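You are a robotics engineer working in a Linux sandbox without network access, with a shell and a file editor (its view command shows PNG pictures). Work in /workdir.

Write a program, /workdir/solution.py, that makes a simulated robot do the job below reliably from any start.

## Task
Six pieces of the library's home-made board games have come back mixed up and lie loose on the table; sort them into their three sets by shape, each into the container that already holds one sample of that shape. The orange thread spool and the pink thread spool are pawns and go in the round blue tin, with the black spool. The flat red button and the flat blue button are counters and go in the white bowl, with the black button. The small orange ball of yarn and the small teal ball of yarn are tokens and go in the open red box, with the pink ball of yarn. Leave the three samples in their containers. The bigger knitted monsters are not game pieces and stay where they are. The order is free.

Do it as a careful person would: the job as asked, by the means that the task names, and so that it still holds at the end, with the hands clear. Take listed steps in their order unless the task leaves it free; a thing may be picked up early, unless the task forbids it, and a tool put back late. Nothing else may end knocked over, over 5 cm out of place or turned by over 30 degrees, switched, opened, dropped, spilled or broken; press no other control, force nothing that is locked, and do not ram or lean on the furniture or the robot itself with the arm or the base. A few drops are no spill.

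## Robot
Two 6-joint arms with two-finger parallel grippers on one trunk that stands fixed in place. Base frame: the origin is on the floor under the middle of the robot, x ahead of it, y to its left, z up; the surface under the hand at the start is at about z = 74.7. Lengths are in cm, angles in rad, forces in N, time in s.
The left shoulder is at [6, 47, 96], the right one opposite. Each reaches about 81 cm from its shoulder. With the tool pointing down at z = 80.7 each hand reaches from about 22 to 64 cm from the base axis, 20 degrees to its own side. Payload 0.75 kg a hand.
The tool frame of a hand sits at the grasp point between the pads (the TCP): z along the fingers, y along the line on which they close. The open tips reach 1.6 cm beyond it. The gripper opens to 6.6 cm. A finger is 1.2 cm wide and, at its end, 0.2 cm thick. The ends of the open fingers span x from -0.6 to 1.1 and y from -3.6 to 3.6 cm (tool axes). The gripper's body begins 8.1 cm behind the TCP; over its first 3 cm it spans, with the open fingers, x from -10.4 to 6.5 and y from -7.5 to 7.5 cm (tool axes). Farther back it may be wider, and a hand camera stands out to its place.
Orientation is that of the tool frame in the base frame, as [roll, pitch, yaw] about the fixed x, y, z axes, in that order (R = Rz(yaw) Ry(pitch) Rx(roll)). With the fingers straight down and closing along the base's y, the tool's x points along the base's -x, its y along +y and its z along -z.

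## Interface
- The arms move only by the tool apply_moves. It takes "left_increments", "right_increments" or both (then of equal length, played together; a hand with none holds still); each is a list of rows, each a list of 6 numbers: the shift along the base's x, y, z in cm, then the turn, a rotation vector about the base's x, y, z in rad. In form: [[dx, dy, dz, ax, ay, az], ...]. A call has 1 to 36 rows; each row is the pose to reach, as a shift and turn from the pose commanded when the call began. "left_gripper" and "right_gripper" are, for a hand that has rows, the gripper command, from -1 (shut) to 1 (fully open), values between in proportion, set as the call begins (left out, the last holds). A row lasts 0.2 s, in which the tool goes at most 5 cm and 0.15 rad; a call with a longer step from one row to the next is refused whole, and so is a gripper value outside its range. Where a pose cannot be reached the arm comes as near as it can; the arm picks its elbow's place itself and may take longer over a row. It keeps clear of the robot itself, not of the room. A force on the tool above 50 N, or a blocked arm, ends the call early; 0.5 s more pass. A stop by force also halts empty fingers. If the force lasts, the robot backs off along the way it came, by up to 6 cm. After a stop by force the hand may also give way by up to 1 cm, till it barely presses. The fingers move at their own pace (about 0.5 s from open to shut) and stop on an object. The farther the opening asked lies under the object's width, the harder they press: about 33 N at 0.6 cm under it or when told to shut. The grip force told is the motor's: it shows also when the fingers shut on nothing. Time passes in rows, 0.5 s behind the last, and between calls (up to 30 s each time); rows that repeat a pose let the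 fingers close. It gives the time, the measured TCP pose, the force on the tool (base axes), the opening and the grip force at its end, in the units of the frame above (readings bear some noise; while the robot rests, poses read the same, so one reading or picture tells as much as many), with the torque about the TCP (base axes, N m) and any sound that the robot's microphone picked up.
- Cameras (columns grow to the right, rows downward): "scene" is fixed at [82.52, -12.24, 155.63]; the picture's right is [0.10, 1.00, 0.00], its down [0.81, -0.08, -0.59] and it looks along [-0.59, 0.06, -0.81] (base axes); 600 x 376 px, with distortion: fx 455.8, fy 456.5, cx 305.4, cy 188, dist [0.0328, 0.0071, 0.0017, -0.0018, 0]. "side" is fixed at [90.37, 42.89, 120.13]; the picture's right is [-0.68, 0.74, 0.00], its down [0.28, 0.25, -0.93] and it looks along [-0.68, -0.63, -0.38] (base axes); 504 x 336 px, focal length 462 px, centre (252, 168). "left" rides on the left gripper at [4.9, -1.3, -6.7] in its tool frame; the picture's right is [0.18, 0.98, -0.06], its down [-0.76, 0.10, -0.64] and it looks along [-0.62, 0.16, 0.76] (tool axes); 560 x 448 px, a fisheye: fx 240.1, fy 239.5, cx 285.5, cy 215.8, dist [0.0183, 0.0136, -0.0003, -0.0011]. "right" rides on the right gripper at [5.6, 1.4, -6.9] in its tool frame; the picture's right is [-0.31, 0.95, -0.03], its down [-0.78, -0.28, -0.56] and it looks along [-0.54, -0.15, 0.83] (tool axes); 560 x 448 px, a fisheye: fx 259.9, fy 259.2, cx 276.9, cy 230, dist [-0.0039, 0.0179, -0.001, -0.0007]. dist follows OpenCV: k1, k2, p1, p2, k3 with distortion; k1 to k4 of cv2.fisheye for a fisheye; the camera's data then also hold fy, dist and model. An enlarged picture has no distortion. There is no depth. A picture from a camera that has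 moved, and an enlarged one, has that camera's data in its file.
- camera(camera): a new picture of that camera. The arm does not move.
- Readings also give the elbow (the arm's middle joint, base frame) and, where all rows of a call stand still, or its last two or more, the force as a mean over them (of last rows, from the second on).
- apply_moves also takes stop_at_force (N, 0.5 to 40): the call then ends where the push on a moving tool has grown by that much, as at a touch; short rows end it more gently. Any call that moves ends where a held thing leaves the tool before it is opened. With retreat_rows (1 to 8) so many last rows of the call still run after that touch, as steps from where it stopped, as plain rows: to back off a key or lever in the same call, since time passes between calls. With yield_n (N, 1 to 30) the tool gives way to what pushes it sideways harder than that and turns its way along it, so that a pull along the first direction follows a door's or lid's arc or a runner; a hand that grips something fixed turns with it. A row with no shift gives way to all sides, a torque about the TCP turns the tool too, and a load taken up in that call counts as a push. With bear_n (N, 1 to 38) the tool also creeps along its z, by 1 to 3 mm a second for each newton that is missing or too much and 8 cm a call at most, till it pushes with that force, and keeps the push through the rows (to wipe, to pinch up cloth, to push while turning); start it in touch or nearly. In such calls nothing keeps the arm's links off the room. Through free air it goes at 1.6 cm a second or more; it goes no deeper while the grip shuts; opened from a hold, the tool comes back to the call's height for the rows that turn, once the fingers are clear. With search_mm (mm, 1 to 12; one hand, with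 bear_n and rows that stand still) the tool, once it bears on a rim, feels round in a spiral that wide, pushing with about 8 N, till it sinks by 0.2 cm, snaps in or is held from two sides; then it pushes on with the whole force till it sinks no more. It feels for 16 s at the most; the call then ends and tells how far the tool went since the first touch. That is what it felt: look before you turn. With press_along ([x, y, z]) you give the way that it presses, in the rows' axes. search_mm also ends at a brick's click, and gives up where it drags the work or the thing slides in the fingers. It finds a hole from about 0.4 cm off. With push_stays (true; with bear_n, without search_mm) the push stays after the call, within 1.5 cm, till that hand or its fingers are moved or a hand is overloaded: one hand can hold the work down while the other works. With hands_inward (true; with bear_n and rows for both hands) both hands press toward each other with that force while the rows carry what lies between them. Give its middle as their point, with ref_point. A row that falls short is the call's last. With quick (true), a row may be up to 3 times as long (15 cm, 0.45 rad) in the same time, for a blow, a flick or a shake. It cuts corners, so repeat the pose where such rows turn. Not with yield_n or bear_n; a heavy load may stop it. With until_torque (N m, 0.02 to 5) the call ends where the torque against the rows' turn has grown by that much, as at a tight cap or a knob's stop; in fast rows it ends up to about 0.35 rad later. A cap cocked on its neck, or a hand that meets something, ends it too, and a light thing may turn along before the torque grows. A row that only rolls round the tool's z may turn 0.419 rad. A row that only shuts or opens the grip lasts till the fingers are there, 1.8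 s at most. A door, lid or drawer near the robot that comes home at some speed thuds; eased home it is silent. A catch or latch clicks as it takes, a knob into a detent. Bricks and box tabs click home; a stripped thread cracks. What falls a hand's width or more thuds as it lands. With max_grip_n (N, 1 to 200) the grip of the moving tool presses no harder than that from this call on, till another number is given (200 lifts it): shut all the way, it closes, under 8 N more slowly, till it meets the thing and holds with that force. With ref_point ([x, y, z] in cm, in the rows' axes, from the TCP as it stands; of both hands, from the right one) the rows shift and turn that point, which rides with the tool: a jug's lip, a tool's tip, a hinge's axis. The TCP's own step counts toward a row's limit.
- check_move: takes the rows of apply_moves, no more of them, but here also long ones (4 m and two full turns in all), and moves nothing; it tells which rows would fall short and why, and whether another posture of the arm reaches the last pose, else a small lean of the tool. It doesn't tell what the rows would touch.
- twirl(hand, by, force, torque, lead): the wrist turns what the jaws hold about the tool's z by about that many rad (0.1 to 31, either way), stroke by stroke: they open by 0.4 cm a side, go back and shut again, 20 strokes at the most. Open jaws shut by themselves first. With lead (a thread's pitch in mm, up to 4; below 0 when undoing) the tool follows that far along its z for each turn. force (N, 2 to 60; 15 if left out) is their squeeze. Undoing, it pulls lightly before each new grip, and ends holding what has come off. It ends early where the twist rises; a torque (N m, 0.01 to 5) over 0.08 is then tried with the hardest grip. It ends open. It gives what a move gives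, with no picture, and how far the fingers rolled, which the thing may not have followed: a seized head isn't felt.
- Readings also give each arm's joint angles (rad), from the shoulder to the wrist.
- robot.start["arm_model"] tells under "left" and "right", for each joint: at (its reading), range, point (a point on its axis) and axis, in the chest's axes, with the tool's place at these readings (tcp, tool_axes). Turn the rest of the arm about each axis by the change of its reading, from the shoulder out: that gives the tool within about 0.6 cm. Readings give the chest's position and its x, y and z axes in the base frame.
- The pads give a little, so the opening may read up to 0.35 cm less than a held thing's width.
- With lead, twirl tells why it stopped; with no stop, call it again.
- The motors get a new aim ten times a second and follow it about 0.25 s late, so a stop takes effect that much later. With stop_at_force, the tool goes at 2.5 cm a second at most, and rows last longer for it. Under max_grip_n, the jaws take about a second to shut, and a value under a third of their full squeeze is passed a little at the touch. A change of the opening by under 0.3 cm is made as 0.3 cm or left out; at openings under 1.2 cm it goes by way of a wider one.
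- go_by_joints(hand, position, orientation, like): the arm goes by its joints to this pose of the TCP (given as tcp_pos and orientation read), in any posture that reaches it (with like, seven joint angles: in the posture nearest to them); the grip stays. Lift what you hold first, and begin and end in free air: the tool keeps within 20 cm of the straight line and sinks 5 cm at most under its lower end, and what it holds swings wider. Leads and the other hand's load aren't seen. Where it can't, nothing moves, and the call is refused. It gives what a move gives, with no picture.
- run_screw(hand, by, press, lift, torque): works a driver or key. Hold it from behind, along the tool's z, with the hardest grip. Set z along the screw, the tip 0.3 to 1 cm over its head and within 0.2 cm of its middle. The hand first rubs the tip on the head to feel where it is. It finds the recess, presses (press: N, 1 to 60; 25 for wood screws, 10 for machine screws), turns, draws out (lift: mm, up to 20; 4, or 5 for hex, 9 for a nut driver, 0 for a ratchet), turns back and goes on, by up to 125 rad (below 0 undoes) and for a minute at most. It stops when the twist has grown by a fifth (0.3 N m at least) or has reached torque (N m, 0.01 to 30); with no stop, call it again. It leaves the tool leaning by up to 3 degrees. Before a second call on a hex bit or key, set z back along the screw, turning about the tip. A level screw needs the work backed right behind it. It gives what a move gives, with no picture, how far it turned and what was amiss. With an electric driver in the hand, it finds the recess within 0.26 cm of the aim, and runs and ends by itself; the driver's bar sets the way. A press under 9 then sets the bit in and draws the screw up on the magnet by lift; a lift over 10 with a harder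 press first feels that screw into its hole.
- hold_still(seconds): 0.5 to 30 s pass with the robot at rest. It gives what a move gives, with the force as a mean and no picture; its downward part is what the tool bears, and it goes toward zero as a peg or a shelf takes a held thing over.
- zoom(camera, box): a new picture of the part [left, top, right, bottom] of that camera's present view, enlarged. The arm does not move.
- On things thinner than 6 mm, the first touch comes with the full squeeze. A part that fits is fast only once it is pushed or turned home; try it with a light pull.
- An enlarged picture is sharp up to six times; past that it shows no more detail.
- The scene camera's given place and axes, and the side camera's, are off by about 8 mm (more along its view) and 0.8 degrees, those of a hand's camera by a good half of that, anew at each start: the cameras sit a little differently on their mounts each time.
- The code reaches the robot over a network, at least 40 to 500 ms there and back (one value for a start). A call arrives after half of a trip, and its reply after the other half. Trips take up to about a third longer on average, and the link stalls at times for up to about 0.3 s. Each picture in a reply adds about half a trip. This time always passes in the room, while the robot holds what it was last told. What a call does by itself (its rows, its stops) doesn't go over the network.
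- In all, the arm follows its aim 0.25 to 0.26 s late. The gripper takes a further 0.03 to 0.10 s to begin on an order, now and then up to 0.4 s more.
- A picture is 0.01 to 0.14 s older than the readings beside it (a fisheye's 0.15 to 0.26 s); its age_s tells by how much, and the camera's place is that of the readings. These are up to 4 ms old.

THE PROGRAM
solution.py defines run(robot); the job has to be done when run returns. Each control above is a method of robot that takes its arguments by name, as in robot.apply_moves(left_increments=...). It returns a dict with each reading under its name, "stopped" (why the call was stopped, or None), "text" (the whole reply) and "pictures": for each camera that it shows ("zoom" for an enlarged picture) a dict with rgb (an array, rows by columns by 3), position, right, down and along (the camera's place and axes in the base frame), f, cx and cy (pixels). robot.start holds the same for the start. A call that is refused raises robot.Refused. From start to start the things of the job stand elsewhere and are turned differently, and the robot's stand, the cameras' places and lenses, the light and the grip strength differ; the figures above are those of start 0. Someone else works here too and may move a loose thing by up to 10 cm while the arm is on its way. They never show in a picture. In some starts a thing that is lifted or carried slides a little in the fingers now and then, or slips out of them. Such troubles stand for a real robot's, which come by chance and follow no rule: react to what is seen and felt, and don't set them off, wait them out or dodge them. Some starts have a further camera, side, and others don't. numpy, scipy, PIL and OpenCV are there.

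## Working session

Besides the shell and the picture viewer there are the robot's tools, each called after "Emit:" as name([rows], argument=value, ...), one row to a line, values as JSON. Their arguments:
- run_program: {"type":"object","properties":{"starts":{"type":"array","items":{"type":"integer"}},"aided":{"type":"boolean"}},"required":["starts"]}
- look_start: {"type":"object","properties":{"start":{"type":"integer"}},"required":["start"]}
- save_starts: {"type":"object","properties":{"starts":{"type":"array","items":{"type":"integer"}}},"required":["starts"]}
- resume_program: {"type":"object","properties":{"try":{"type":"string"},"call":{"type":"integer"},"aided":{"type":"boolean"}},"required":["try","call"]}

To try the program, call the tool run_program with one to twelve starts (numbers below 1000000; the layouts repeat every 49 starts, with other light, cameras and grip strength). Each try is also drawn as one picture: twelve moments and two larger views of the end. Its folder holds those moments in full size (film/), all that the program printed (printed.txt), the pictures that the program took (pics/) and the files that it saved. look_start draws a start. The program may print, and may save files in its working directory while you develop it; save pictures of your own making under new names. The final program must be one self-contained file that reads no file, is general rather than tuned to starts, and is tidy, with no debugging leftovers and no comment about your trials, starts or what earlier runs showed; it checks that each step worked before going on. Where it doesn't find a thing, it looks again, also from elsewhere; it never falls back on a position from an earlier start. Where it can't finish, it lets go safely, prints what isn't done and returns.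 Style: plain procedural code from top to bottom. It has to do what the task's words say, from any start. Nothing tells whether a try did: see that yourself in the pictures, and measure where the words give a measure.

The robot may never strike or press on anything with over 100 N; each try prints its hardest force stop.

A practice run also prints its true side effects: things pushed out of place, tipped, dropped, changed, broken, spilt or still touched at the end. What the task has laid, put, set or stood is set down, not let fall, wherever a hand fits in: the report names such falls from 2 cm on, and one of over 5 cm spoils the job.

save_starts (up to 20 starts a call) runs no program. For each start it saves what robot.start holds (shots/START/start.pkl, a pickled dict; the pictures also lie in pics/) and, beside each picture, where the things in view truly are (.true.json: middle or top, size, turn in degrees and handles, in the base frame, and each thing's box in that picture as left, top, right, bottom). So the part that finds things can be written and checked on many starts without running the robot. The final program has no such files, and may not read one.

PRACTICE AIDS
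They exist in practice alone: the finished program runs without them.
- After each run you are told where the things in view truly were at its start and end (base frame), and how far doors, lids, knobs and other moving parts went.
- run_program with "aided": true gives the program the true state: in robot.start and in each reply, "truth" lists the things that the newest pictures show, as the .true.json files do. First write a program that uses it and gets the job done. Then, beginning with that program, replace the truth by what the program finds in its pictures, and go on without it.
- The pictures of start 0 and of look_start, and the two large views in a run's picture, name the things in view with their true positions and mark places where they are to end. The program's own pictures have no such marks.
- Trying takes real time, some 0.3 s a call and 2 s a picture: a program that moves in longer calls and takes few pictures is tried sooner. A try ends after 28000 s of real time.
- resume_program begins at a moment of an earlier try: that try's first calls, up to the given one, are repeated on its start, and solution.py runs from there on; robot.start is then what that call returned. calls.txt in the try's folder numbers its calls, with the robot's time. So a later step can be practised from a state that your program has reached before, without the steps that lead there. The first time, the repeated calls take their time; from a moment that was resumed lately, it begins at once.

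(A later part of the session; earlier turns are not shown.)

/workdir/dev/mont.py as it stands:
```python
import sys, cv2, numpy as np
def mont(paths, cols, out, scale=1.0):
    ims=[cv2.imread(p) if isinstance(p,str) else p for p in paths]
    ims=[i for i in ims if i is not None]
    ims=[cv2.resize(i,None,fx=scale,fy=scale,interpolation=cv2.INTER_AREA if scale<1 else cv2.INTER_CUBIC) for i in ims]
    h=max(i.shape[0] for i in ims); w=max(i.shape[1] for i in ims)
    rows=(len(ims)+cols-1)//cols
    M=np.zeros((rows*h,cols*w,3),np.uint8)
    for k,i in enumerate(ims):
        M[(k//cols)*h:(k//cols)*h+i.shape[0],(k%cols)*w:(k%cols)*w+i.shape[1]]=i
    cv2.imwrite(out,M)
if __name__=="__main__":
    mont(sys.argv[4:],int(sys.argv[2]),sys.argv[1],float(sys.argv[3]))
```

View /workdir/dev/m1.png

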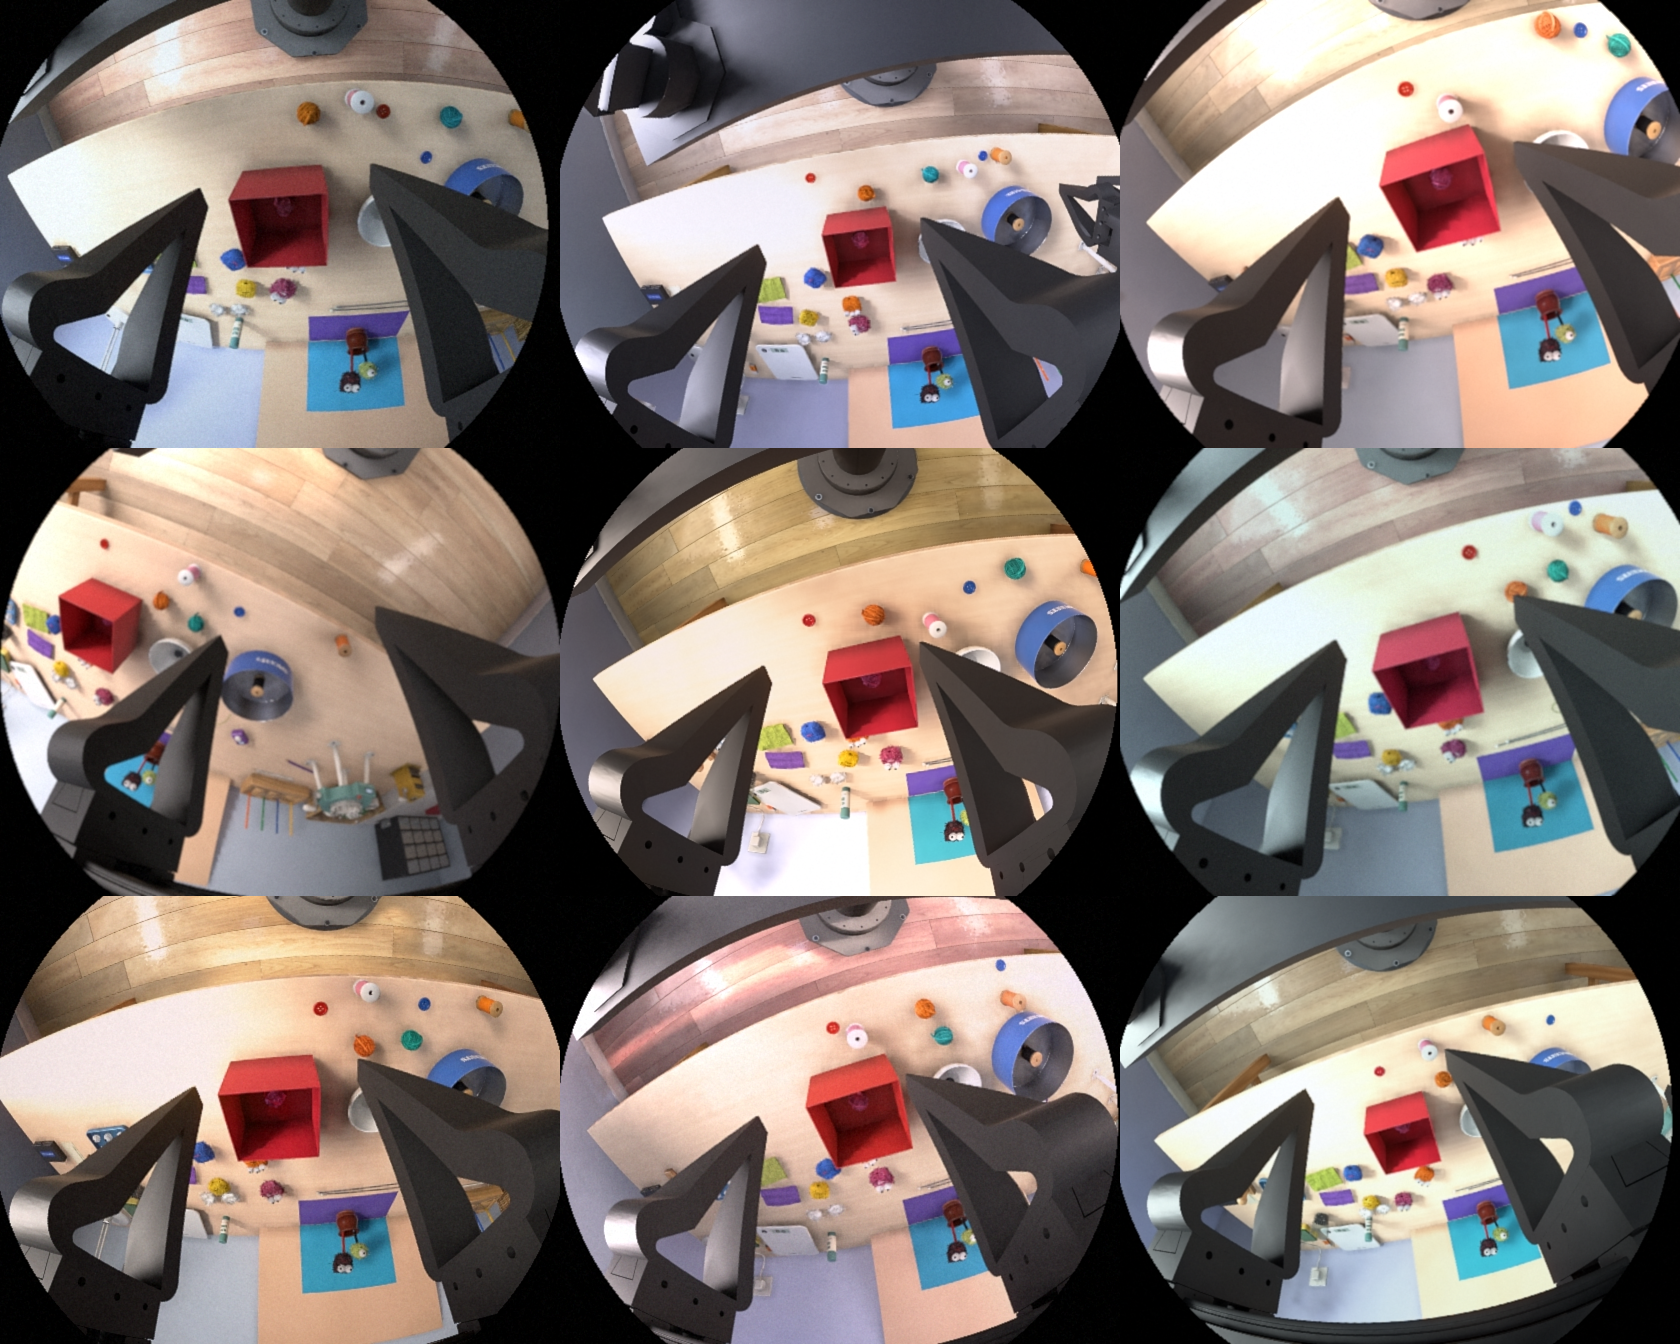

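```bash
cd /workdir; cat > solution.py <<'E'
import numpy as np, pickle
from scipy.spatial.transform import Rotation as Rot
LOG=[]
def run(robot):
    S={'r':robot.start}
    print(robot.start['truth'] if not isinstance(robot.start['truth'],list) else robot.start['truth'][:2])
    h='right'
    def rec(tag,r):
        LOG.append((tag,r))
        if h+'_tcp_pos' in r:
            S['r']=r
            print(tag,r['t'],r[h+'_tcp_pos'],r[h+'_orientation'],r[h+'_force'],r[h+'_width'],r[h+'_grasp_force'],r['stopped'],list(r['pictures']))
        else: print(tag,list(r))
        return r
    def down(yaw): return Rot.from_euler('z',yaw)*Rot.from_matrix(np.diag([-1.,1,-1]))
    def go(tag,p,R,grip=None,step=3,hold=1,**kw):
        r=S['r']; p0=np.array(r[h+'_tcp_pos']); R0=Rot.from_euler('xyz',r[h+'_orientation'])
        d=np.array(p)-p0; w=(R*R0.inv()).as_rotvec()
        n=int(max(1,np.ceil(np.linalg.norm(d)/step),np.ceil(np.linalg.norm(w)/0.12)))
        rows=[list(np.r_[d,w]*min(1,(i+1)/n)) for i in range(n+hold)]
        a={h+'_increments':rows}
        if grip is not None: a[h+'_gripper']=grip
        print('  want',np.round(p,2))
        return rec(tag,robot.apply_moves(**a,**kw))
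    def rel(tag,d,n=1,grip=None,**kw):
        a={h+'_increments':[list(np.r_[d,0,0,0]*(i+1)/n) for i in range(n)]}
        if grip is not None: a[h+'_gripper']=grip
        return rec(tag,robot.apply_moves(**a,**kw))
    def pic(c=h): return rec('pic',robot.camera(camera=c))
    T=robot.start['truth']
    b=min([t for t in T if t['name']=='button'],key=lambda t:t['centre'][1])
    bowl=[t for t in T if 'bowl' in t['name']][0]
    c=np.array(b['centre']); zt=b['foot_top_z'][0]
    R=down(0)
    r=go('a',[c[0],c[1],zt+22],R); print(r['text']); pic()
    go('b',[c[0],c[1],zt+12],R); pic()
    rel('shut',[0,0,0],3,grip=-1); pic()
    rel('half',[0,0,0],3,grip=0.2); pic()
    go('c',[c[0],c[1],zt+6],R)
    go('c',[c[0],c[1],zt+6],R); pic()
    go('d',[c[0],c[1],zt+3.5],R); pic()
    for i in range(9): rel('dn',[0,0,-0.35],2)
    pic(); pic('side')
    rec('zoom',robot.zoom(camera='side',box=[120,100,320,280]))
    rec('zoom',robot.zoom(camera='scene',box=[160,140,380,320]))
    rel('shut',[0,0,0],4,grip=-1); pic()
    rel('up',[0,0,10],5); pic()
    c=bowl['centre']
    go('bowl',[c[0],c[1],zt+12],R); pic()
    go('bowl',[c[0],c[1],zt+5],R); pic()
    r=rel('touch',[0,0,-4],8,stop_at_force=5); print(r['text']); pic()
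    rel('open',[0,0,0],3,grip=0); pic()
    rel('up',[0,0,12],5); pic()
    pickle.dump(LOG,open('log.pkl','wb'))
E
```

```text
(no output)
```

Emit:
run_program(starts=[0], aided=true)

```text
start 0: the program ran to its end; ended at 30 s after 40 calls; force stops 0; side effects: none; picture: runs/002_start0/film.png
truly, at the start (base frame, cm): thread spool middle [35.0, 6.1, 76.7], turned -78.0 degrees; biscuit tin middle [52.0, 9.4, 78.2], turned -95.0 degrees; thread spool middle [35.8, -24.6, 76.7], turned 43.0 degrees; button middle [38.3, -15.9, 74.8], turned -57.0 degrees; bead bowl middle [52.5, -8.7, 76.8], turned -95.0 degrees; button middle [35.4, 0.8, 74.8], turned 48.0 degrees; yarn oddment middle [34.9, -6.5, 76.1]; gift box middle [49.1, -25.5, 79.4], turned -95.0 degrees; yarn oddment middle [43.7, -6.2, 76.1]; yarn oddment middle [49.1, -25.5, 76.3]; thread spool middle [52.0, 9.4, 77.0], turned -95.0 degrees; eyeless monster topper middle [55.2, -39.0, 76.2], turned -140.0 degrees; button middle [52.5, -8.7, 75.6], turned -95.0 degrees
truly, at the end (base frame, cm): thread spool middle [35.0, 6.1, 76.7], turned -78.0 degrees; biscuit tin middle [52.0, 9.4, 78.2], turned -95.0 degrees; thread spool middle [35.8, -24.6, 76.7], turned 43.0 degrees; button middle [52.1, -8.5, 76.0], turned -56.0 degrees; bead bowl middle [52.5, -8.7, 76.8], turned -95.0 degrees; button middle [35.4, 0.8, 74.8], turned 48.0 degrees; yarn oddment middle [34.9, -6.5, 76.1]; gift box middle [49.1, -25.5, 79.4], turned -95.0 degrees; yarn oddment middle [43.7, -6.2, 76.1]; button middle [52.5, -8.7, 75.6], turned -95.0 degrees; yarn oddment middle [49.1, -25.5, 76.3]; thread spool middle [52.0, 9.4, 77.0], turned -95.0 degrees; yarn strand middle [72.0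, 6.1, 74.8]; row counter button middle [63.4, 15.4, 77.1], slid to -0.0 (shut 0.0, open 0.4); three-eyed monster topper middle [67.7, -30.2, 76.7], turned -103.0 degrees; row counter middle [64.4, 15.7, 75.8], turned -71.0 degrees
truly, parts that move: row counter button slides from 0 (shut) to 4 (open) mm: -0 at the start, -0 to -0 on the way, -0 at the end
]
dn 18.9 [38.31, -15.71, 76.39] [3.138, 0.005, 3.14] [-6.4, -3.5, 25.4] 4.1 3.0 None []
pic ['stopped', 'text', 'taken', 'truth', 'pictures']
pic ['stopped', 'text', 'taken', 'truth', 'pictures']
zoom ['stopped', 'text', '1.87 times; it has an f, cx and cy of its own', 'truth', 'pictures']
zoom ['stopped', 'text', '2.10 times; it has an f, cx and cy of its own', 'truth', 'pictures']
shut 20.9 [38.43, -16.47, 76.34] [-3.128, -0.004, -3.142] [-9.5, -15.3, 32.0] 2.03 32.9 None []
pic ['stopped', 'text', 'taken', 'truth', 'pictures']
up 22.6 [37.76, -16.52, 83.23] [-3.106, -0.031, 3.14] [-1.2, -2.3, -8.5] 2.03 33.0 None []
pic ['stopped', 'text', 'taken', 'truth', 'pictures']
  want [52.5 -8.7 86.7]
bowl 24.6 [52.02, -8.44, 88.16] [3.112, 0.021, -3.138] [-9.4, -8.1, 0.5] 2.03 32.8 None []
pic ['stopped', 'text', 'taken', 'truth', 'pictures']
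  want [52.5 -8.7 79.7]
bowl 26.1 [52.4, -8.46, 79.87] [3.133, 0.005, 3.138] [0.8, 0.3, 5.8] 2.03 33.2 None []
pic ['stopped', 'text', 'taken', 'truth', 'pictures']
touch 27.4 [52.36, -8.56, 79.2] [3.138, 0.002, 3.138] [12.2, 9.4, -0.8] 2.03 32.8 stopped in row 3 (right hand): the force on the tool changed by as much as was asked; the commanded pose now lies on the row's line, as far along as the tool got []
t: 27.4
left_tcp_pos: [28.32, 6.16, 109.51]
left_orientation: [3.128, -0.009, 3.14]
left_force: [-7.6, 13.9, -11.3]
left_moment: [-0.29, -0.25, 0.01]
left_width: 6.61
left_grasp_force: 0.1
left_joint angles: [1.07, 0.443, 0.0, 0.826, 0.002, 1.89, 1.068]
left_elbow: [14.7, 31.0, 120.6]
right_tcp_pos: [52.36, -8.56, 79.2]
right_orientation: [3.138, 0.002, 3.138]
right_force: [12.2, 9.4, -0.8]
right_moment: [-0.18, 0.24, 0.0]
right_width: 2.03
right_grasp_force: 32.8
right_joint angles: [0.691, 1.22, 0.0, 0.403, 0.002, 1.517, 0.695]
right_elbow: [29.3, -27.7, 100.7]
right joints allow a turn about the tool's z of: [2.269, -3.665]
chest position: [0.01, -0.0, 96.0]
chest axes: [[1.0, 0.0, 0.0], [0.0, 1.0, 0.0], [0.0, 0.0, 1.0]]
stopped in row 3 (right hand): the force on the tool changed by as much as was asked; the commanded pose now lies on the row's line, as far along as the tool got
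pic ['stopped', 'text', 'taken', 'truth', 'pictures']
open 28.8 [52.37, -8.55, 79.18] [3.138, 0.003, 3.138] [17.5, 15.2, -0.6] 3.35 0.1 None []
pic ['stopped', 'text', 'taken', 'truth', 'pictures']
up 30.1 [52.06, -8.93, 82.5] [-3.129, -0.017, 3.136] [-2.4, -2.5, -7.0] 3.35 0.0 None []
pic ['stopped', 'text', 'taken', 'truth', 'pictures']
```

```bash
cd /workdir/runs/002_start0; ls . pics film; grep -v "^pic\|^left_\|^chest" printed.txt | head -40; cat calls.txt | cut -c1-150 | head -12
```

```text
.:
calls.txt
film
film.png
log.pkl
pics
printed.txt
solution.py

film:
00_0s.png
01_5s.png
02_5s.png
03_11s.png
04_11s.png
05_17s.png
06_17s.png
07_23s.png
08_23s.png
09_29s.png
10_29s.png
11_30s.png

pics:
000_left.json
000_left.png
000_right.json
000_right.png
000_scene.json
000_scene.png
000_side.json
000_side.png
002_right.json
002_right.png
004_right.json
004_right.png
007_right.json
007_right.png
009_right.json
009_right.png
012_right.json
012_right.png
014_right.json
014_right.png
026_right.json
026_right.png
027_side.json
027_side.png
028_zoom.json
028_zoom.png
029_zoom.json
029_zoom.png
031_right.json
031_right.png
034_right.json
034_right.png
036_right.json
036_right.png
038_right.json
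038_right.png
040_right.json
040_right.png
043_right.json
043_right.png
045_right.json
045_right.png
[{'name': 'thread spool', 'centre': [35.0, 6.1, 76.7], 'size': [2.9, 2.9, 4.1], 'yaw': -78.0, 'tilt': 0, 'foot_top_z': [74.7, 78.8]}, {'name': 'biscuit tin', 'centre': [52.0, 9.4, 78.2], 'size': [16.3, 16.3, 7.1], 'yaw': -95.0, 'tilt': 0, 'foot_top_z': [74.7, 81.7]}]
  want [ 38.3 -15.9  96.7]
a 2.0 [37.57, -16.41, 96.83] [-3.136, -0.002, 3.14] [-12.7, -14.0, -3.2] 6.61 0.1 None []
t: 2.0
right_tcp_pos: [37.57, -16.41, 96.83]
right_orientation: [-3.136, -0.002, 3.14]
right_force: [-12.7, -14.0, -3.2]
right_moment: [-0.15, 0.29, 0.04]
right_width: 6.61
right_grasp_force: 0.1
right_joint angles: [0.771, 0.304, 0.0, 1.468, -0.002, 1.375, 0.771]
right_elbow: [16.5, -36.79, 122.79]
right joints allow a turn about the tool's z of: [2.269, -3.84]
  want [ 38.3 -15.9  86.7]
b 3.6 [38.74, -15.45, 86.95] [3.133, 0.01, -3.141] [2.9, 3.4, 6.4] 6.61 0.1 None []
shut 5.3 [38.76, -15.57, 86.69] [3.132, 0.012, -3.137] [5.8, 5.0, 4.8] 0.0 25.8 None []
half 6.8 [38.66, -15.66, 86.57] [3.137, 0.005, -3.136] [0.1, 0.1, 3.5] 4.0 0.1 None []
  want [ 38.3 -15.9  80.7]
c 8.1 [38.56, -15.76, 80.96] [3.135, 0.009, 3.14] [4.0, 3.7, 5.7] 4.0 0.1 None []
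  want [ 38.3 -15.9  80.7]
c 9.0 [38.31, -16.0, 80.65] [-3.138, -0.002, 3.141] [-1.9, -2.5, 3.2] 4.0 0.1 None []
  want [ 38.3 -15.9  78.2]
d 10.1 [38.32, -15.71, 78.21] [3.14, 0.004, 3.142] [3.9, 2.6, 5.7] 4.0 0.0 None []
dn 11.2 [38.33, -15.7, 77.96] [3.14, 0.004, 3.142] [3.4, 2.7, 5.0] 4.0 0.1 None []
dn 12.2 [38.3, -15.73, 77.64] [-3.142, 0.002, 3.142] [0.0, -0.2, 4.4] 4.0 0.2 None []
dn 13.1 [38.34, -15.69, 77.38] [3.138, 0.005, 3.142] [3.4, 3.5, 5.6] 4.0 0.2 None []
dn 14.1 [38.34, -15.71, 76.99] [3.14, 0.004, 3.142] [3.8, 4.2, 6.7] 4.0 0.1 None []
dn 15.1 [38.31, -15.72, 76.73] [3.14, 0.004, 3.142] [4.0, 3.9, 5.2] 4.0 0.1 None []
dn 16.0 [38.29, -15.75, 76.39] [3.14, 0.004, 3.142] [0.7, 0.2, 8.5] 4.01 0.6 None []
dn 17.0 [38.3, -15.74, 76.39] [3.14, 0.004, 3.142] [3.7, 3.1, 15.8] 4.03 1.4 None []
dn 18.0 [38.31, -15.73, 76.39] [3.138, 0.005, 3.14] [-3.0, -1.7, 18.5] 4.07 2.1 None []
dn 18.9 [38.31, -15.71, 76.39] [3.138, 0.005, 3.14] [-6.4, -3.5, 25.4] 4.1 3.0 None []
zoom ['stopped', 'text', '1.87 times; it has an f, cx and cy of its own', 'truth', 'pictures']
zoom ['stopped', 'text', '2.10 times; it has an f, cx and cy of its own', 'truth', 'pictures']
shut 20.9 [38.43, -16.47, 76.34] [-3.128, -0.004, -3.142] [-9.5, -15.3, 32.0] 2.03 32.9 None []
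up 22.6 [37.76, -16.52, 83.23] [-3.106, -0.031, 3.14] [-1.2, -2.3, -8.5] 2.03 33.0 None []
  want [52.5 -8.7 86.7]
bowl 24.6 [52.02, -8.44, 88.16] [3.112, 0.021, -3.138] [-9.4, -8.1, 0.5] 2.03 32.8 None []
  want [52.5 -8.7 79.7]
bowl 26.1 [52.4, -8.46, 79.87] [3.133, 0.005, 3.138] [0.8, 0.3, 5.8] 2.03 33.2 None []
1 2.0 s apply_moves
2 2.0 s camera
3 3.6 s apply_moves
4 3.7 s camera
5 5.3 s apply_moves
6 5.4 s camera
7 6.8 s apply_moves
8 6.8 s camera
9 8.1 s apply_moves
10 9.0 s apply_moves
11 9.1 s camera
12 10.1 s apply_moves
```

View /workdir/runs/002_start0/film.png

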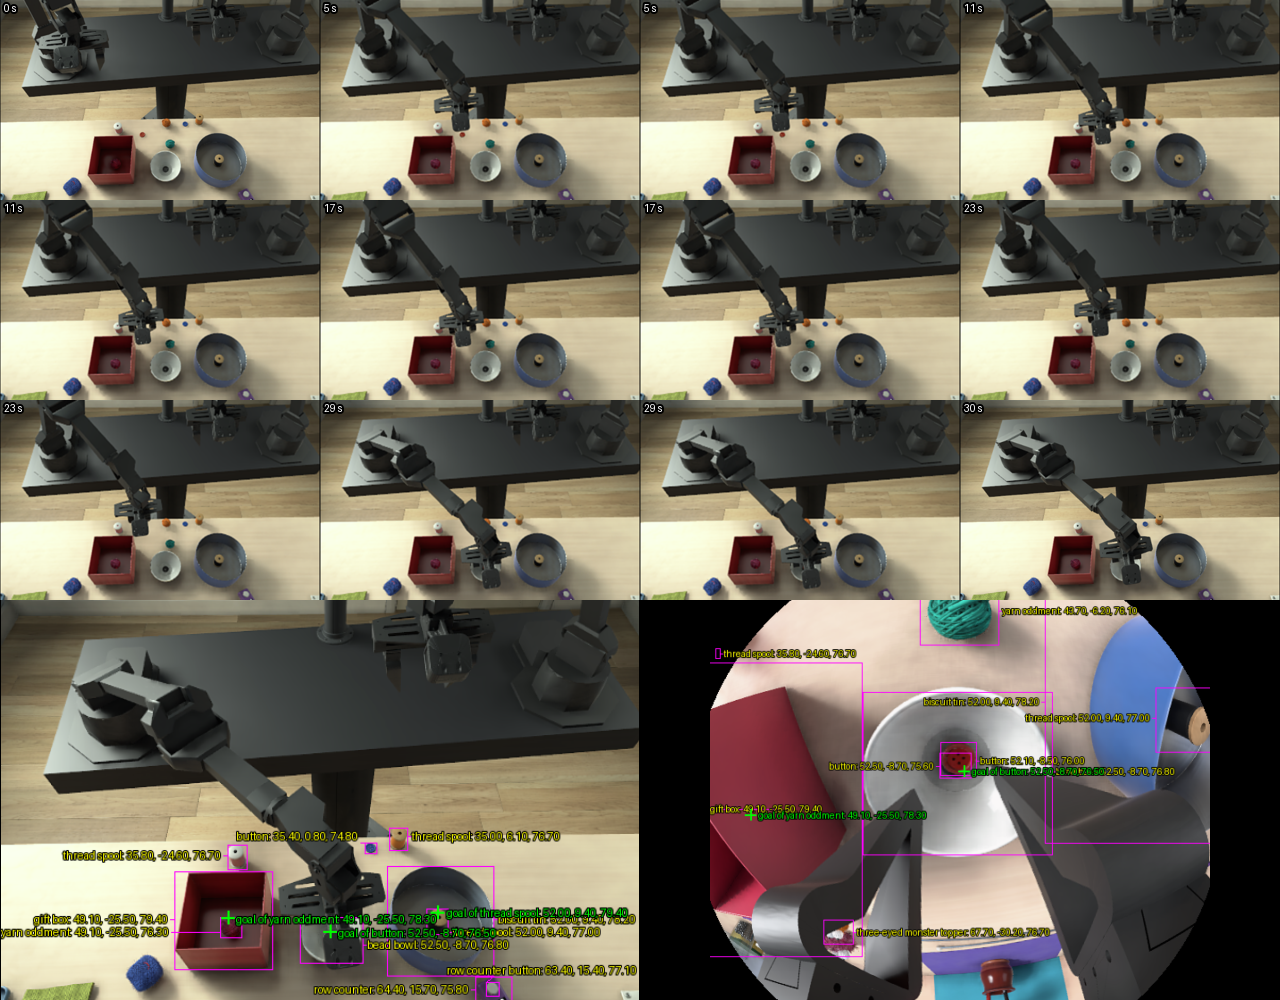

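```bash
cd /workdir/runs/002_start0; python3 - <<'E'
import pickle
L=pickle.load(open('log.pkl','rb'))
for t,r in L:
    if t=='up':
        print('\n'.join(l for l in r['text'].split('\n') if not l.startswith(('left','chest')))); print(list(r))
print(L[-1][1]['text']); print(L[-1][1]['pictures']['right']['position'], L[-3][1]['pictures']['right']['position'])
print(L[1][1]['truth'][:2])
E
python3 ../../dev/mont.py ../../dev/m1.png 3 1 pics/{002,004,007,012,014,026}_right.png pics/028_zoom.png pics/{034,036}_right.png; python3 -c "
import cv2;print(cv2.imread('pics/028_zoom.png').shape, cv2.imread('pics/029_zoom.png').shape)"; cat pics/028_zoom.json
```

```text
t: 22.6
right_tcp_pos: [37.76, -16.52, 83.23]
right_orientation: [-3.106, -0.031, 3.14]
right_force: [-1.2, -2.3, -8.5]
right_moment: [0.14, -0.28, 0.08]
right_width: 2.03
right_grasp_force: 33.0
right_joint angles: [0.766, 0.504, 0.0, 1.637, -0.003, 1.047, 0.768]
right_elbow: [20.21, -33.29, 119.41]
right joints allow a turn about the tool's z of: [2.269, -3.84]
['stopped', 'text', 't', 'left_tcp_pos', 'left_orientation', 'left_force', 'left_moment', 'left_width', 'left_grasp_force', 'left_joint angles', 'left_elbow', 'right_tcp_pos', 'right_orientation', 'right_force', 'right_moment', 'right_width', 'right_grasp_force', 'right_joint angles', 'right_elbow', "right joints allow a turn about the tool's z of", 'chest position', 'chest axes', 'truth', 'pictures']
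t: 30.1
right_tcp_pos: [52.06, -8.93, 82.5]
right_orientation: [-3.129, -0.017, 3.136]
right_force: [-2.4, -2.5, -7.0]
right_moment: [0.19, -0.23, -0.04]
right_width: 3.35
right_grasp_force: 0.0
right_joint angles: [0.689, 1.227, 0.0, 0.279, 0.002, 1.656, 0.695]
right_elbow: [29.29, -27.69, 100.5]
right hand out of reach, approached as far as the arm can: row 3 (row 3: the arm is stretched; short by 2.3 cm and 0.0 rad)
right joints allow a turn about the tool's z of: [2.269, -3.665]
['stopped', 'text', 't', 'left_tcp_pos', 'left_orientation', 'left_force', 'left_moment', 'left_width', 'left_grasp_force', 'left_joint angles', 'left_elbow', 'right_tcp_pos', 'right_orientation', 'right_force', 'right_moment', 'right_width', 'right_grasp_force', 'right_joint angles', 'right_elbow', 'right hand out of reach, approached as far as the arm can', "right joints allow a turn about the tool's z of", 'chest position', 'chest axes', 'truth', 'pictures']
taken
[46.53 -7.39 89.51] [46.72 -7.13 86.11]
[{'name': 'thread spool', 'centre': [35.0, 6.1, 76.7], 'size': [2.9, 2.9, 4.1], 'yaw': -78.0, 'tilt': 0, 'foot_top_z': [74.7, 78.8]}, {'name': 'biscuit tin', 'centre': [52.0, 9.4, 78.2], 'size': [16.3, 16.3, 7.1], 'yaw': -95.0, 'tilt': 0, 'foot_top_z': [74.7, 81.7]}]
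(336, 504, 3) (377, 600, 3)
{"position": [90.37, 42.89, 120.13], "right": [-0.6755, 0.7374, 0.0], "down": [0.2766, 0.2534, -0.927], "along": [-0.6835, -0.6261, -0.3751], "f": 861.6, "cx": 311.7, "cy": 126.9, "age_s": 0.05}
```

View /workdir/dev/m1.png

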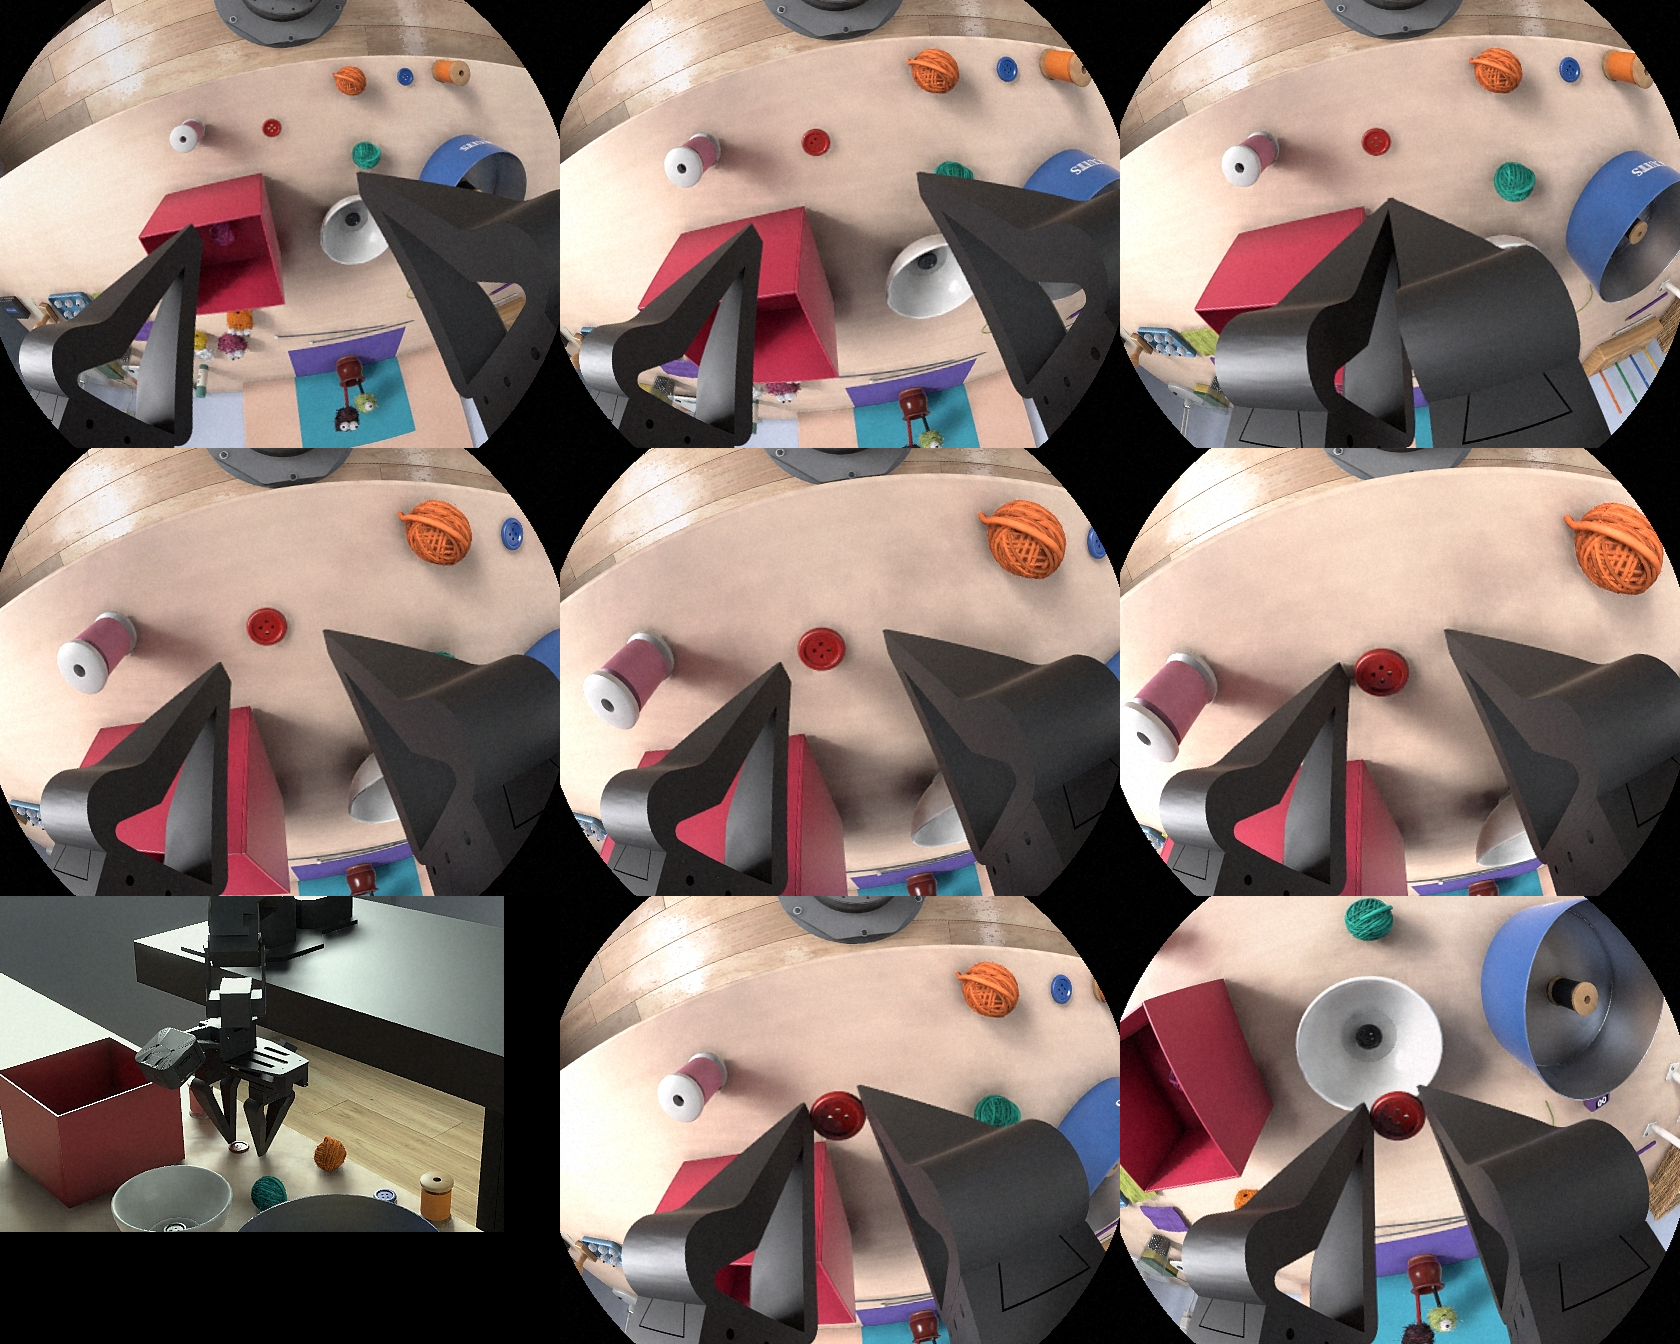

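```bash
cd /workdir; cat > dev/geo.py <<'E'
import numpy as np, cv2, json, glob, pickle
def axes(p): return np.array([p['right'],p['down'],p['along']],float)
def project(p,X):
    c=(np.asarray(X,float)-p['position'])@axes(p).T
    k=p.get('dist',np.zeros(5)); fy=p.get('fy',p['f'])
    if p.get('model')=='fisheye':
        r=np.hypot(c[...,0],c[...,1])+1e-9; t=np.arctan2(r,c[...,2])
        s=t*(1+k[0]*t**2+k[1]*t**4+k[2]*t**6+k[3]*t**8)/r
        x,y=c[...,0]*s,c[...,1]*s
    else:
        a,b=c[...,0]/c[...,2],c[...,1]/c[...,2]; r2=a*a+b*b
        g=1+k[0]*r2+k[1]*r2**2+k[4]*r2**3
        x=a*g+2*k[2]*a*b+k[3]*(r2+2*a*a); y=b*g+k[2]*(r2+2*b*b)+2*k[3]*a*b
    return np.stack([p['f']*x+p['cx'],fy*y+p['cy']],-1)
E
python3 - <<'E'
import sys; sys.path.insert(0,'dev')
from geo import *
from scipy.optimize import least_squares
from scipy.spatial.transform import Rotation as Rot
np.set_printoptions(precision=1,suppress=True,linewidth=200)
for i in range(20):
    s=pickle.load(open(f'shots/{i}/start.pkl','rb'))
    o=f'{i:2d}'
    for c in ['scene','left','right']:
        p=s['pictures'][c]
        T=[t for t in json.load(open(f'shots/{i}/pics/000_{c}.true.json'))['things'] if t['name'] in('button','thread spool','yarn oddment')]
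        T=[t for t in T if t['box'][0]>0 and t['box'][1]>0 and t['box'][2]<p['rgb'].shape[1]-1 and t['box'][3]<p['rgb'].shape[0]-1]
        if len(T)<4: o+=' '*30; continue
        X=np.array([t['centre'] for t in T]); U=np.array([[(t['box'][0]+t['box'][2])/2,(t['box'][1]+t['box'][3])/2] for t in T])
        def f(x):
            q=dict(p); A=axes(p)@Rot.from_rotvec(x[:3]).as_matrix().T
            q['right'],q['down'],q['along']=A; q['position']=p['position']+x[3:]
            return np.r_[(project(q,X)-U).ravel(),x[3:]/1.5]
        r=least_squares(f,np.zeros(6),loss='soft_l1')
        o+=f" | {c} {np.degrees(r.x[:3])} {r.x[3:]} n{len(T)} {np.abs(r.fun[:-3]).mean():.1f}"
    print(o)
E
cat > solution.py <<'E'
import numpy as np, pickle
from scipy.spatial.transform import Rotation as Rot
LOG=[]
def run(robot):
    S={'r':robot.start}
    h='left'
    def rec(tag,r):
        LOG.append((tag,r))
        if h+'_tcp_pos' in r:
            S['r']=r
        return r
    def go(tag,p,R,grip=None,step=3,hold=1,**kw):
        r=S['r']; p0=np.array(r[h+'_tcp_pos']); R0=Rot.from_euler('xyz',r[h+'_orientation'])
        d=np.array(p)-p0; w=(R*R0.inv()).as_rotvec()
        n=int(max(1,np.ceil(np.linalg.norm(d)/step),np.ceil(np.linalg.norm(w)/0.12)))
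        rows=[list(np.r_[d,w]*min(1,(i+1)/n)) for i in range(n+hold)]
        a={h+'_increments':rows}
        if grip is not None: a[h+'_gripper']=grip
        return rec(tag,robot.apply_moves(**a,**kw))
    cam=robot.start['pictures']['side']
    P=np.array([48,12,98.])
    v=P+[0,0,7]-cam['position']; v/=np.linalg.norm(v)
    z=np.array([0,0,-1.]); z-=v*(v@z); z/=np.linalg.norm(z)
    R0=Rot.from_matrix(np.c_[v,np.cross(z,v),z])
    A=np.array([cam['right'],cam['down'],cam['along']]); c=A@(P-7*z-cam['position']); u=cam['f']*c[:2]/c[2]+[cam['cx'],cam['cy']]
    for a,g in ((0,0),(np.pi/2,0)):
        R=R0*Rot.from_euler('z',a)
        go('a',P,R,g); go('a',P,R,g,hold=3)
        rec('zoom',robot.zoom(camera='side',box=[int(u[0]-135),int(u[1]-90),int(u[0]+135),int(u[1]+90)]))
    print(robot.check_move(left_increments=[[30,-10,0,0,0,0]]))
    pickle.dump(LOG,open('log.pkl','wb'))
E
```

```text
Traceback (most recent call last):
  File "<stdin>", line 12, in <module>
KeyError: 'box'
```

Emit:
run_program(starts=[0], aided=true)

```text
start 0: the program ran to its end; ended at 9 s after 7 calls; force stops 0; side effects: none; picture: runs/003_start0/film.png
truly, at the start (base frame, cm): thread spool middle [35.0, 6.1, 76.7], turned -78.0 degrees; biscuit tin middle [52.0, 9.4, 78.2], turned -95.0 degrees; thread spool middle [35.8, -24.6, 76.7], turned 43.0 degrees; button middle [38.3, -15.9, 74.8], turned -57.0 degrees; bead bowl middle [52.5, -8.7, 76.8], turned -95.0 degrees; button middle [35.4, 0.8, 74.8], turned 48.0 degrees; yarn oddment middle [34.9, -6.5, 76.1]; gift box middle [49.1, -25.5, 79.4], turned -95.0 degrees; yarn oddment middle [43.7, -6.2, 76.1]; yarn oddment middle [49.1, -25.5, 76.3]; thread spool middle [52.0, 9.4, 77.0], turned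 -95.0 degrees; eyeless monster topper middle [55.2, -39.0, 76.2], turned -140.0 degrees; button middle [52.5, -8.7, 75.6], turned -95.0 degrees
truly, at the end (base frame, cm): thread spool middle [35.0, 6.1, 76.7], turned -78.0 degrees; biscuit tin middle [52.0, 9.4, 78.2], turned -95.0 degrees; thread spool middle [35.8, -24.6, 76.7], turned 43.0 degrees; button middle [38.3, -15.9, 74.8], turned -57.0 degrees; bead bowl middle [52.5, -8.7, 76.8], turned -95.0 degrees; button middle [35.4, 0.8, 74.8], turned 48.0 degrees; yarn oddment middle [34.9, -6.5, 76.1]; gift box middle [49.1, -25.5, 79.4], turned -95.0 degrees; yarn oddment middle [43.7, -6.2, 76.1]; thread spool middle [52.0, 9.4, 77.0], turned -95.0 degrees; row counter button middle [63.4, 15.4, 77.1], slid to -0.0 (shut 0.0, open 0.4); row counter middle [64.4, 15.7, 75.8], turned -71.0 degrees; button middle [52.5, -8.7, 75.6], turned -95.0 degrees; knitting mill crank middle [72.5, 32.9, 91.5], turned to 0.0 degrees (shut 0.0, open 360.0); yarn strand middle [72.0, 6.1, 74.8]; yarn oddment middle [49.1, -25.5, 76.3]
truly, parts that move: row counter button slides from 0 (shut) to 4 (open) mm: -0 at the start, -0 to -0 on the way, -0 at the end; knitting mill crank turns from 0 (shut) to 360 (open) degrees: 0 at the start, 0 to 0 on the way, 0 at the end
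 1 (row 1: the arm is stretched; short by 28.3 cm and 0.0 rad; no clear posture reaches the last pose from here)', 'truth': [{'name': 'thread spool', 'centre': [35.0, 6.1, 76.7], 'size': [2.9, 2.9, 4.1], 'yaw': -78.0, 'tilt': 0, 'foot_top_z': [74.7, 78.8]}, {'name': 'biscuit tin', 'centre': [52.0, 9.4, 78.2], 'size': [16.3, 16.3, 7.1], 'yaw': -95.0, 'tilt': 0, 'foot_top_z': [74.7, 81.7]}, {'name': 'thread spool', 'centre': [35.8, -24.6, 76.7], 'size': [2.9, 2.9, 4.1], 'yaw': 43.0, 'tilt': 0, 'foot_top_z': [74.7, 78.8]}, {'name': 'button', 'centre': [38.3, -15.9, 74.8], 'size': [2.2, 2.1, 0.4], 'yaw': -57.0, 'tilt': 0, 'foot_top_z': [74.7, 75.0]}, {'name': 'bead bowl', 'centre': [52.5, -8.7, 76.8], 'size': [10.2, 10.0, 4.3], 'yaw': -95.0, 'tilt': 0, 'foot_top_z': [74.7, 79.0]}, {'name': 'button', 'centre': [35.4, 0.8, 74.8], 'size': [2.2, 2.1, 0.4], 'yaw': 48.0, 'tilt': 0, 'foot_top_z': [74.7, 75.0]}, {'name': 'yarn oddment', 'centre': [34.9, -6.5, 76.1], 'corners': [[35.5, -8.2, 75.8], [35.7, -5.0, 76.0], [34.3, -4.9, 75.8], [34.0, -8.1, 76.0]], 'top_z': 77.6}, {'name': 'gift box', 'centre': [49.1, -25.5, 79.4], 'size': [12.9, 12.9, 9.5], 'yaw': -95.0, 'tilt': 0, 'foot_top_z': [74.7, 84.2]}, {'name': 'yarn oddment', 'centre': [43.7, -6.2, 76.1], 'corners': [[45.3, -6.9, 75.8], [43.2, -4.5, 76.0], [42.1, -5.4, 75.8], [44.2, -7.8, 76.0]], 'top_z': 77.6}, {'name': 'thread spool', 'centre': [52.0, 9.4, 77.0], 'size': [2.9, 2.9, 4.1], 'yaw': -95.0, 'tilt': 0, 'foot_top_z': [75.0, 79.1]}, {'name': 'row counter button', 'centre': [63.4, 15.4, 77.1], 'handles': [[63.4, 15.4, 77.5]], 'moves': 'slides', 'axis': [0.0, 0.0, -1.0], 'now': -0.0, 'shut_open': [0.0, 0.4]}, {'name': 'row counter', 'centre': [64.4, 15.7, 75.8], 'size': [3.6, 5.2, 2.2], 'yaw': -71.0, 'tilt': 0, 'foot_top_z':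 [74.7, 76.9]}, {'name': 'button', 'centre': [52.5, -8.7, 75.6], 'size': [2.2, 2.1, 0.4], 'yaw': -95.0, 'tilt': 0, 'foot_top_z': [75.4, 75.8]}, {'name': 'knitting mill crank', 'centre': [72.5, 32.9, 91.5], 'handles': [[72.4, 31.7, 93.1]], 'moves': 'turns', 'axis': [0.08, 1.0, 0.0], 'pivot': [72.7, 35.1, 88.9], 'now': 0.0, 'shut_open': [0.0, 360.0]}, {'name': 'yarn strand', 'centre': [72.0, 6.1, 74.8], 'corners': [[76.2, 5.0, 74.8], [68.6, 10.1, 74.8], [64.7, 8.5, 74.8], [73.9, 1.3, 74.8]], 'top_z': 74.8}, {'name': 'yarn oddment', 'centre': [49.1, -25.5, 76.3], 'corners': [[49.7, -27.1, 76.0], [50.0, -23.9, 76.2], [48.5, -23.8, 76.0], [48.3, -27.0, 76.2]], 'top_z': 77.8}], 'pictures': {}}
```

```bash
cd /workdir; python3 - <<'E'
import sys; sys.path.insert(0,'dev')
from geo import *
from mont import mont
from scipy.optimize import least_squares
from scipy.spatial.transform import Rotation as Rot
np.set_printoptions(precision=1,suppress=True,linewidth=200)
for i in range(12):
    s=pickle.load(open(f'shots/{i}/start.pkl','rb'))
    o=f'{i:2d}'
    for c in ['scene','left','right']:
        p=s['pictures'][c]
        T=[t for t in json.load(open(f'shots/{i}/pics/000_{c}.true.json'))['things'] if t['name'] in('button','thread spool','yarn oddment') and 'box' in t]
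        T=[t for t in T if t['box'][0]>0 and t['box'][1]>0 and t['box'][2]<p['rgb'].shape[1]-1 and t['box'][3]<p['rgb'].shape[0]-1]
        if len(T)<4: o+=' '*30; continue
        X=np.array([t['centre'] for t in T]); U=np.array([[(t['box'][0]+t['box'][2])/2,(t['box'][1]+t['box'][3])/2] for t in T])
        def f(x):
            q=dict(p); A=axes(p)@Rot.from_rotvec(x[:3]).as_matrix().T
            q['right'],q['down'],q['along']=A; q['position']=p['position']+x[3:]
            return np.r_[(project(q,X)-U).ravel(),x[3:]/1.5]
        r=least_squares(f,np.zeros(6),loss='soft_l1')
        o+=f" | {c} {np.degrees(r.x[:3])} {r.x[3:]} {np.abs(r.fun[:-3]).mean():.1f}"
    print(o)
L=pickle.load(open('runs/003_start0/log.pkl','rb'))
ims=[]
for k,(t,r) in enumerate(L):
    if t=='zoom':
        m=L[k-1][1]; P=np.array(m['left_tcp_pos']); R=Rot.from_euler('xyz',m['left_orientation']).as_matrix()
        p=r['pictures']['zoom']
        ax=1 if not ims else 0
        a,b=np.meshgrid(np.arange(-12,12,1/35),np.arange(-19,4,1/35))
        U=project(p,P+a[...,None]*R[:,ax]+b[...,None]*R[:,2]).astype(np.float32)
        im=cv2.remap(p['rgb'][...,::-1].copy(),U[...,0],U[...,1],cv2.INTER_CUBIC)
        im=(255*(im/255.)**0.5).astype(np.uint8)
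        for g in range(-12,13,2):
            cv2.line(im,((g+12)*35,0),((g+12)*35,2000),(0,255,255) if g==0 else (0,160,0),1); cv2.putText(im,str(g),((g+12)*35+2,14),0,0.5,(0,0,255))
        for g in range(-18,4,2):
            cv2.line(im,(0,(g+19)*35),(2000,(g+19)*35),(0,255,255) if g==0 else (0,160,0),1); cv2.putText(im,str(g),(2,(g+19)*35-2),0,0.5,(0,0,255))
        ims.append(im); print(m['left_width'])
mont(ims,2,'dev/m1.png')
E
```

```text
 0 | scene [-0.1  0.3 -0.3] [-0.2 -0.3  0.1] 0.2 | left [ 1.6  2.1 -2.3] [ 0.5  0.8 -0.7] 0.6 | right [ 0.6 -1.3  3.1] [ 0.1 -0.1  0.1] 0.4
 1 | scene [ 0.4  0.2 -0.5] [0.3 1.  1. ] 0.2 | left [-1.1  1.3 -0.1] [ 0.2 -1.4  1.1] 0.4 | right [ 0.6  2.2 -1.1] [ 0.2 -0.8 -0.5] 0.9
 2 | scene [-0.7  0.5 -0.4] [ 0.8  0.3 -0.5] 0.7 | left [-3.5 -3.6 -1.8] [-0.9 -1.3 -0.9] 0.7 | right [-0.1  2.3 -4.6] [ 0.2  0.1 -0.2] 0.3
 3 | scene [ 0.5  0.4 -0.1] [-0.7 -0.6 -1.4] 0.5 | left [0.4 1.1 2.5] [ 0.2 -0.3  0.5] 0.3 | right [-2.4 -2.9  2.5] [ 0.4 -0.5 -0.8] 1.0
 4 | scene [-0.3 -0.7  0.5] [ 0.1  0.1 -0.2] 0.2                               | right [0.5 1.4 1.4] [ 0.3 -0.4 -0.5] 0.3
 5 | scene [-0.5 -0.   0.3] [-0.1  0.  -0.2] 0.3 | left [-4.5  3.4 -0.9] [-0.2  0.4  0.4] 0.6 | right [ 1.1  3.2 -2.7] [ 1.  -0.3 -0.1] 0.4
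 6 | scene [-0.2 -0.  -0.1] [-2.3  0.6 -0.6] 0.2 | left [1.4 0.9 1.6] [ 0.6 -1.2  1.2] 0.7 | right [ 1.7 -1.  -4. ] [-0.3 -0.2 -1.3] 0.5
 7 | scene [ 0.3 -0.3 -0.3] [ 0.6 -0.   1.1] 0.2 | left [-0.8 -2.  -1.8] [-0.8  0.4 -0.4] 0.8 | right [ 0.9 -2.9  2.7] [-0.8 -0.9 -1.4] 0.5
 8 | scene [ 0.5 -0.2  0.5] [0.4 0.3 0.4] 0.5 | left [-1.3  0.4  1.1] [-0.2  0.2  0.4] 0.6 | right [-0.2 -2.2  2.7] [-0.4  0.2  0.7] 0.4
 9 | scene [-0.9 -0.5 -0.3] [ 0.6  0.1 -0.1] 0.2 | left [-1.3  0.9  0.7] [ 0.2 -0.3  0.4] 0.3 | right [ 0.3 -3.4  1.8] [-0.2 -0.2 -0.5] 0.4
10 | scene [0.5 0.8 1.2] [-0.5  0.3 -0.2] 0.2 | left [-1.2  0.1 -1. ] [-0.2  0.1  0.5] 0.7 | right [0.9 1.7 0.3] [ 0.9 -1.   0.5] 0.4
11 | scene [-0.1 -0.3  0.2] [-0.1 -0.1 -0.1] 0.1                               | right [-1.9 -2.2 -2.1] [ 0.2  0.4 -0.6] 0.3
3.29
3.29
```

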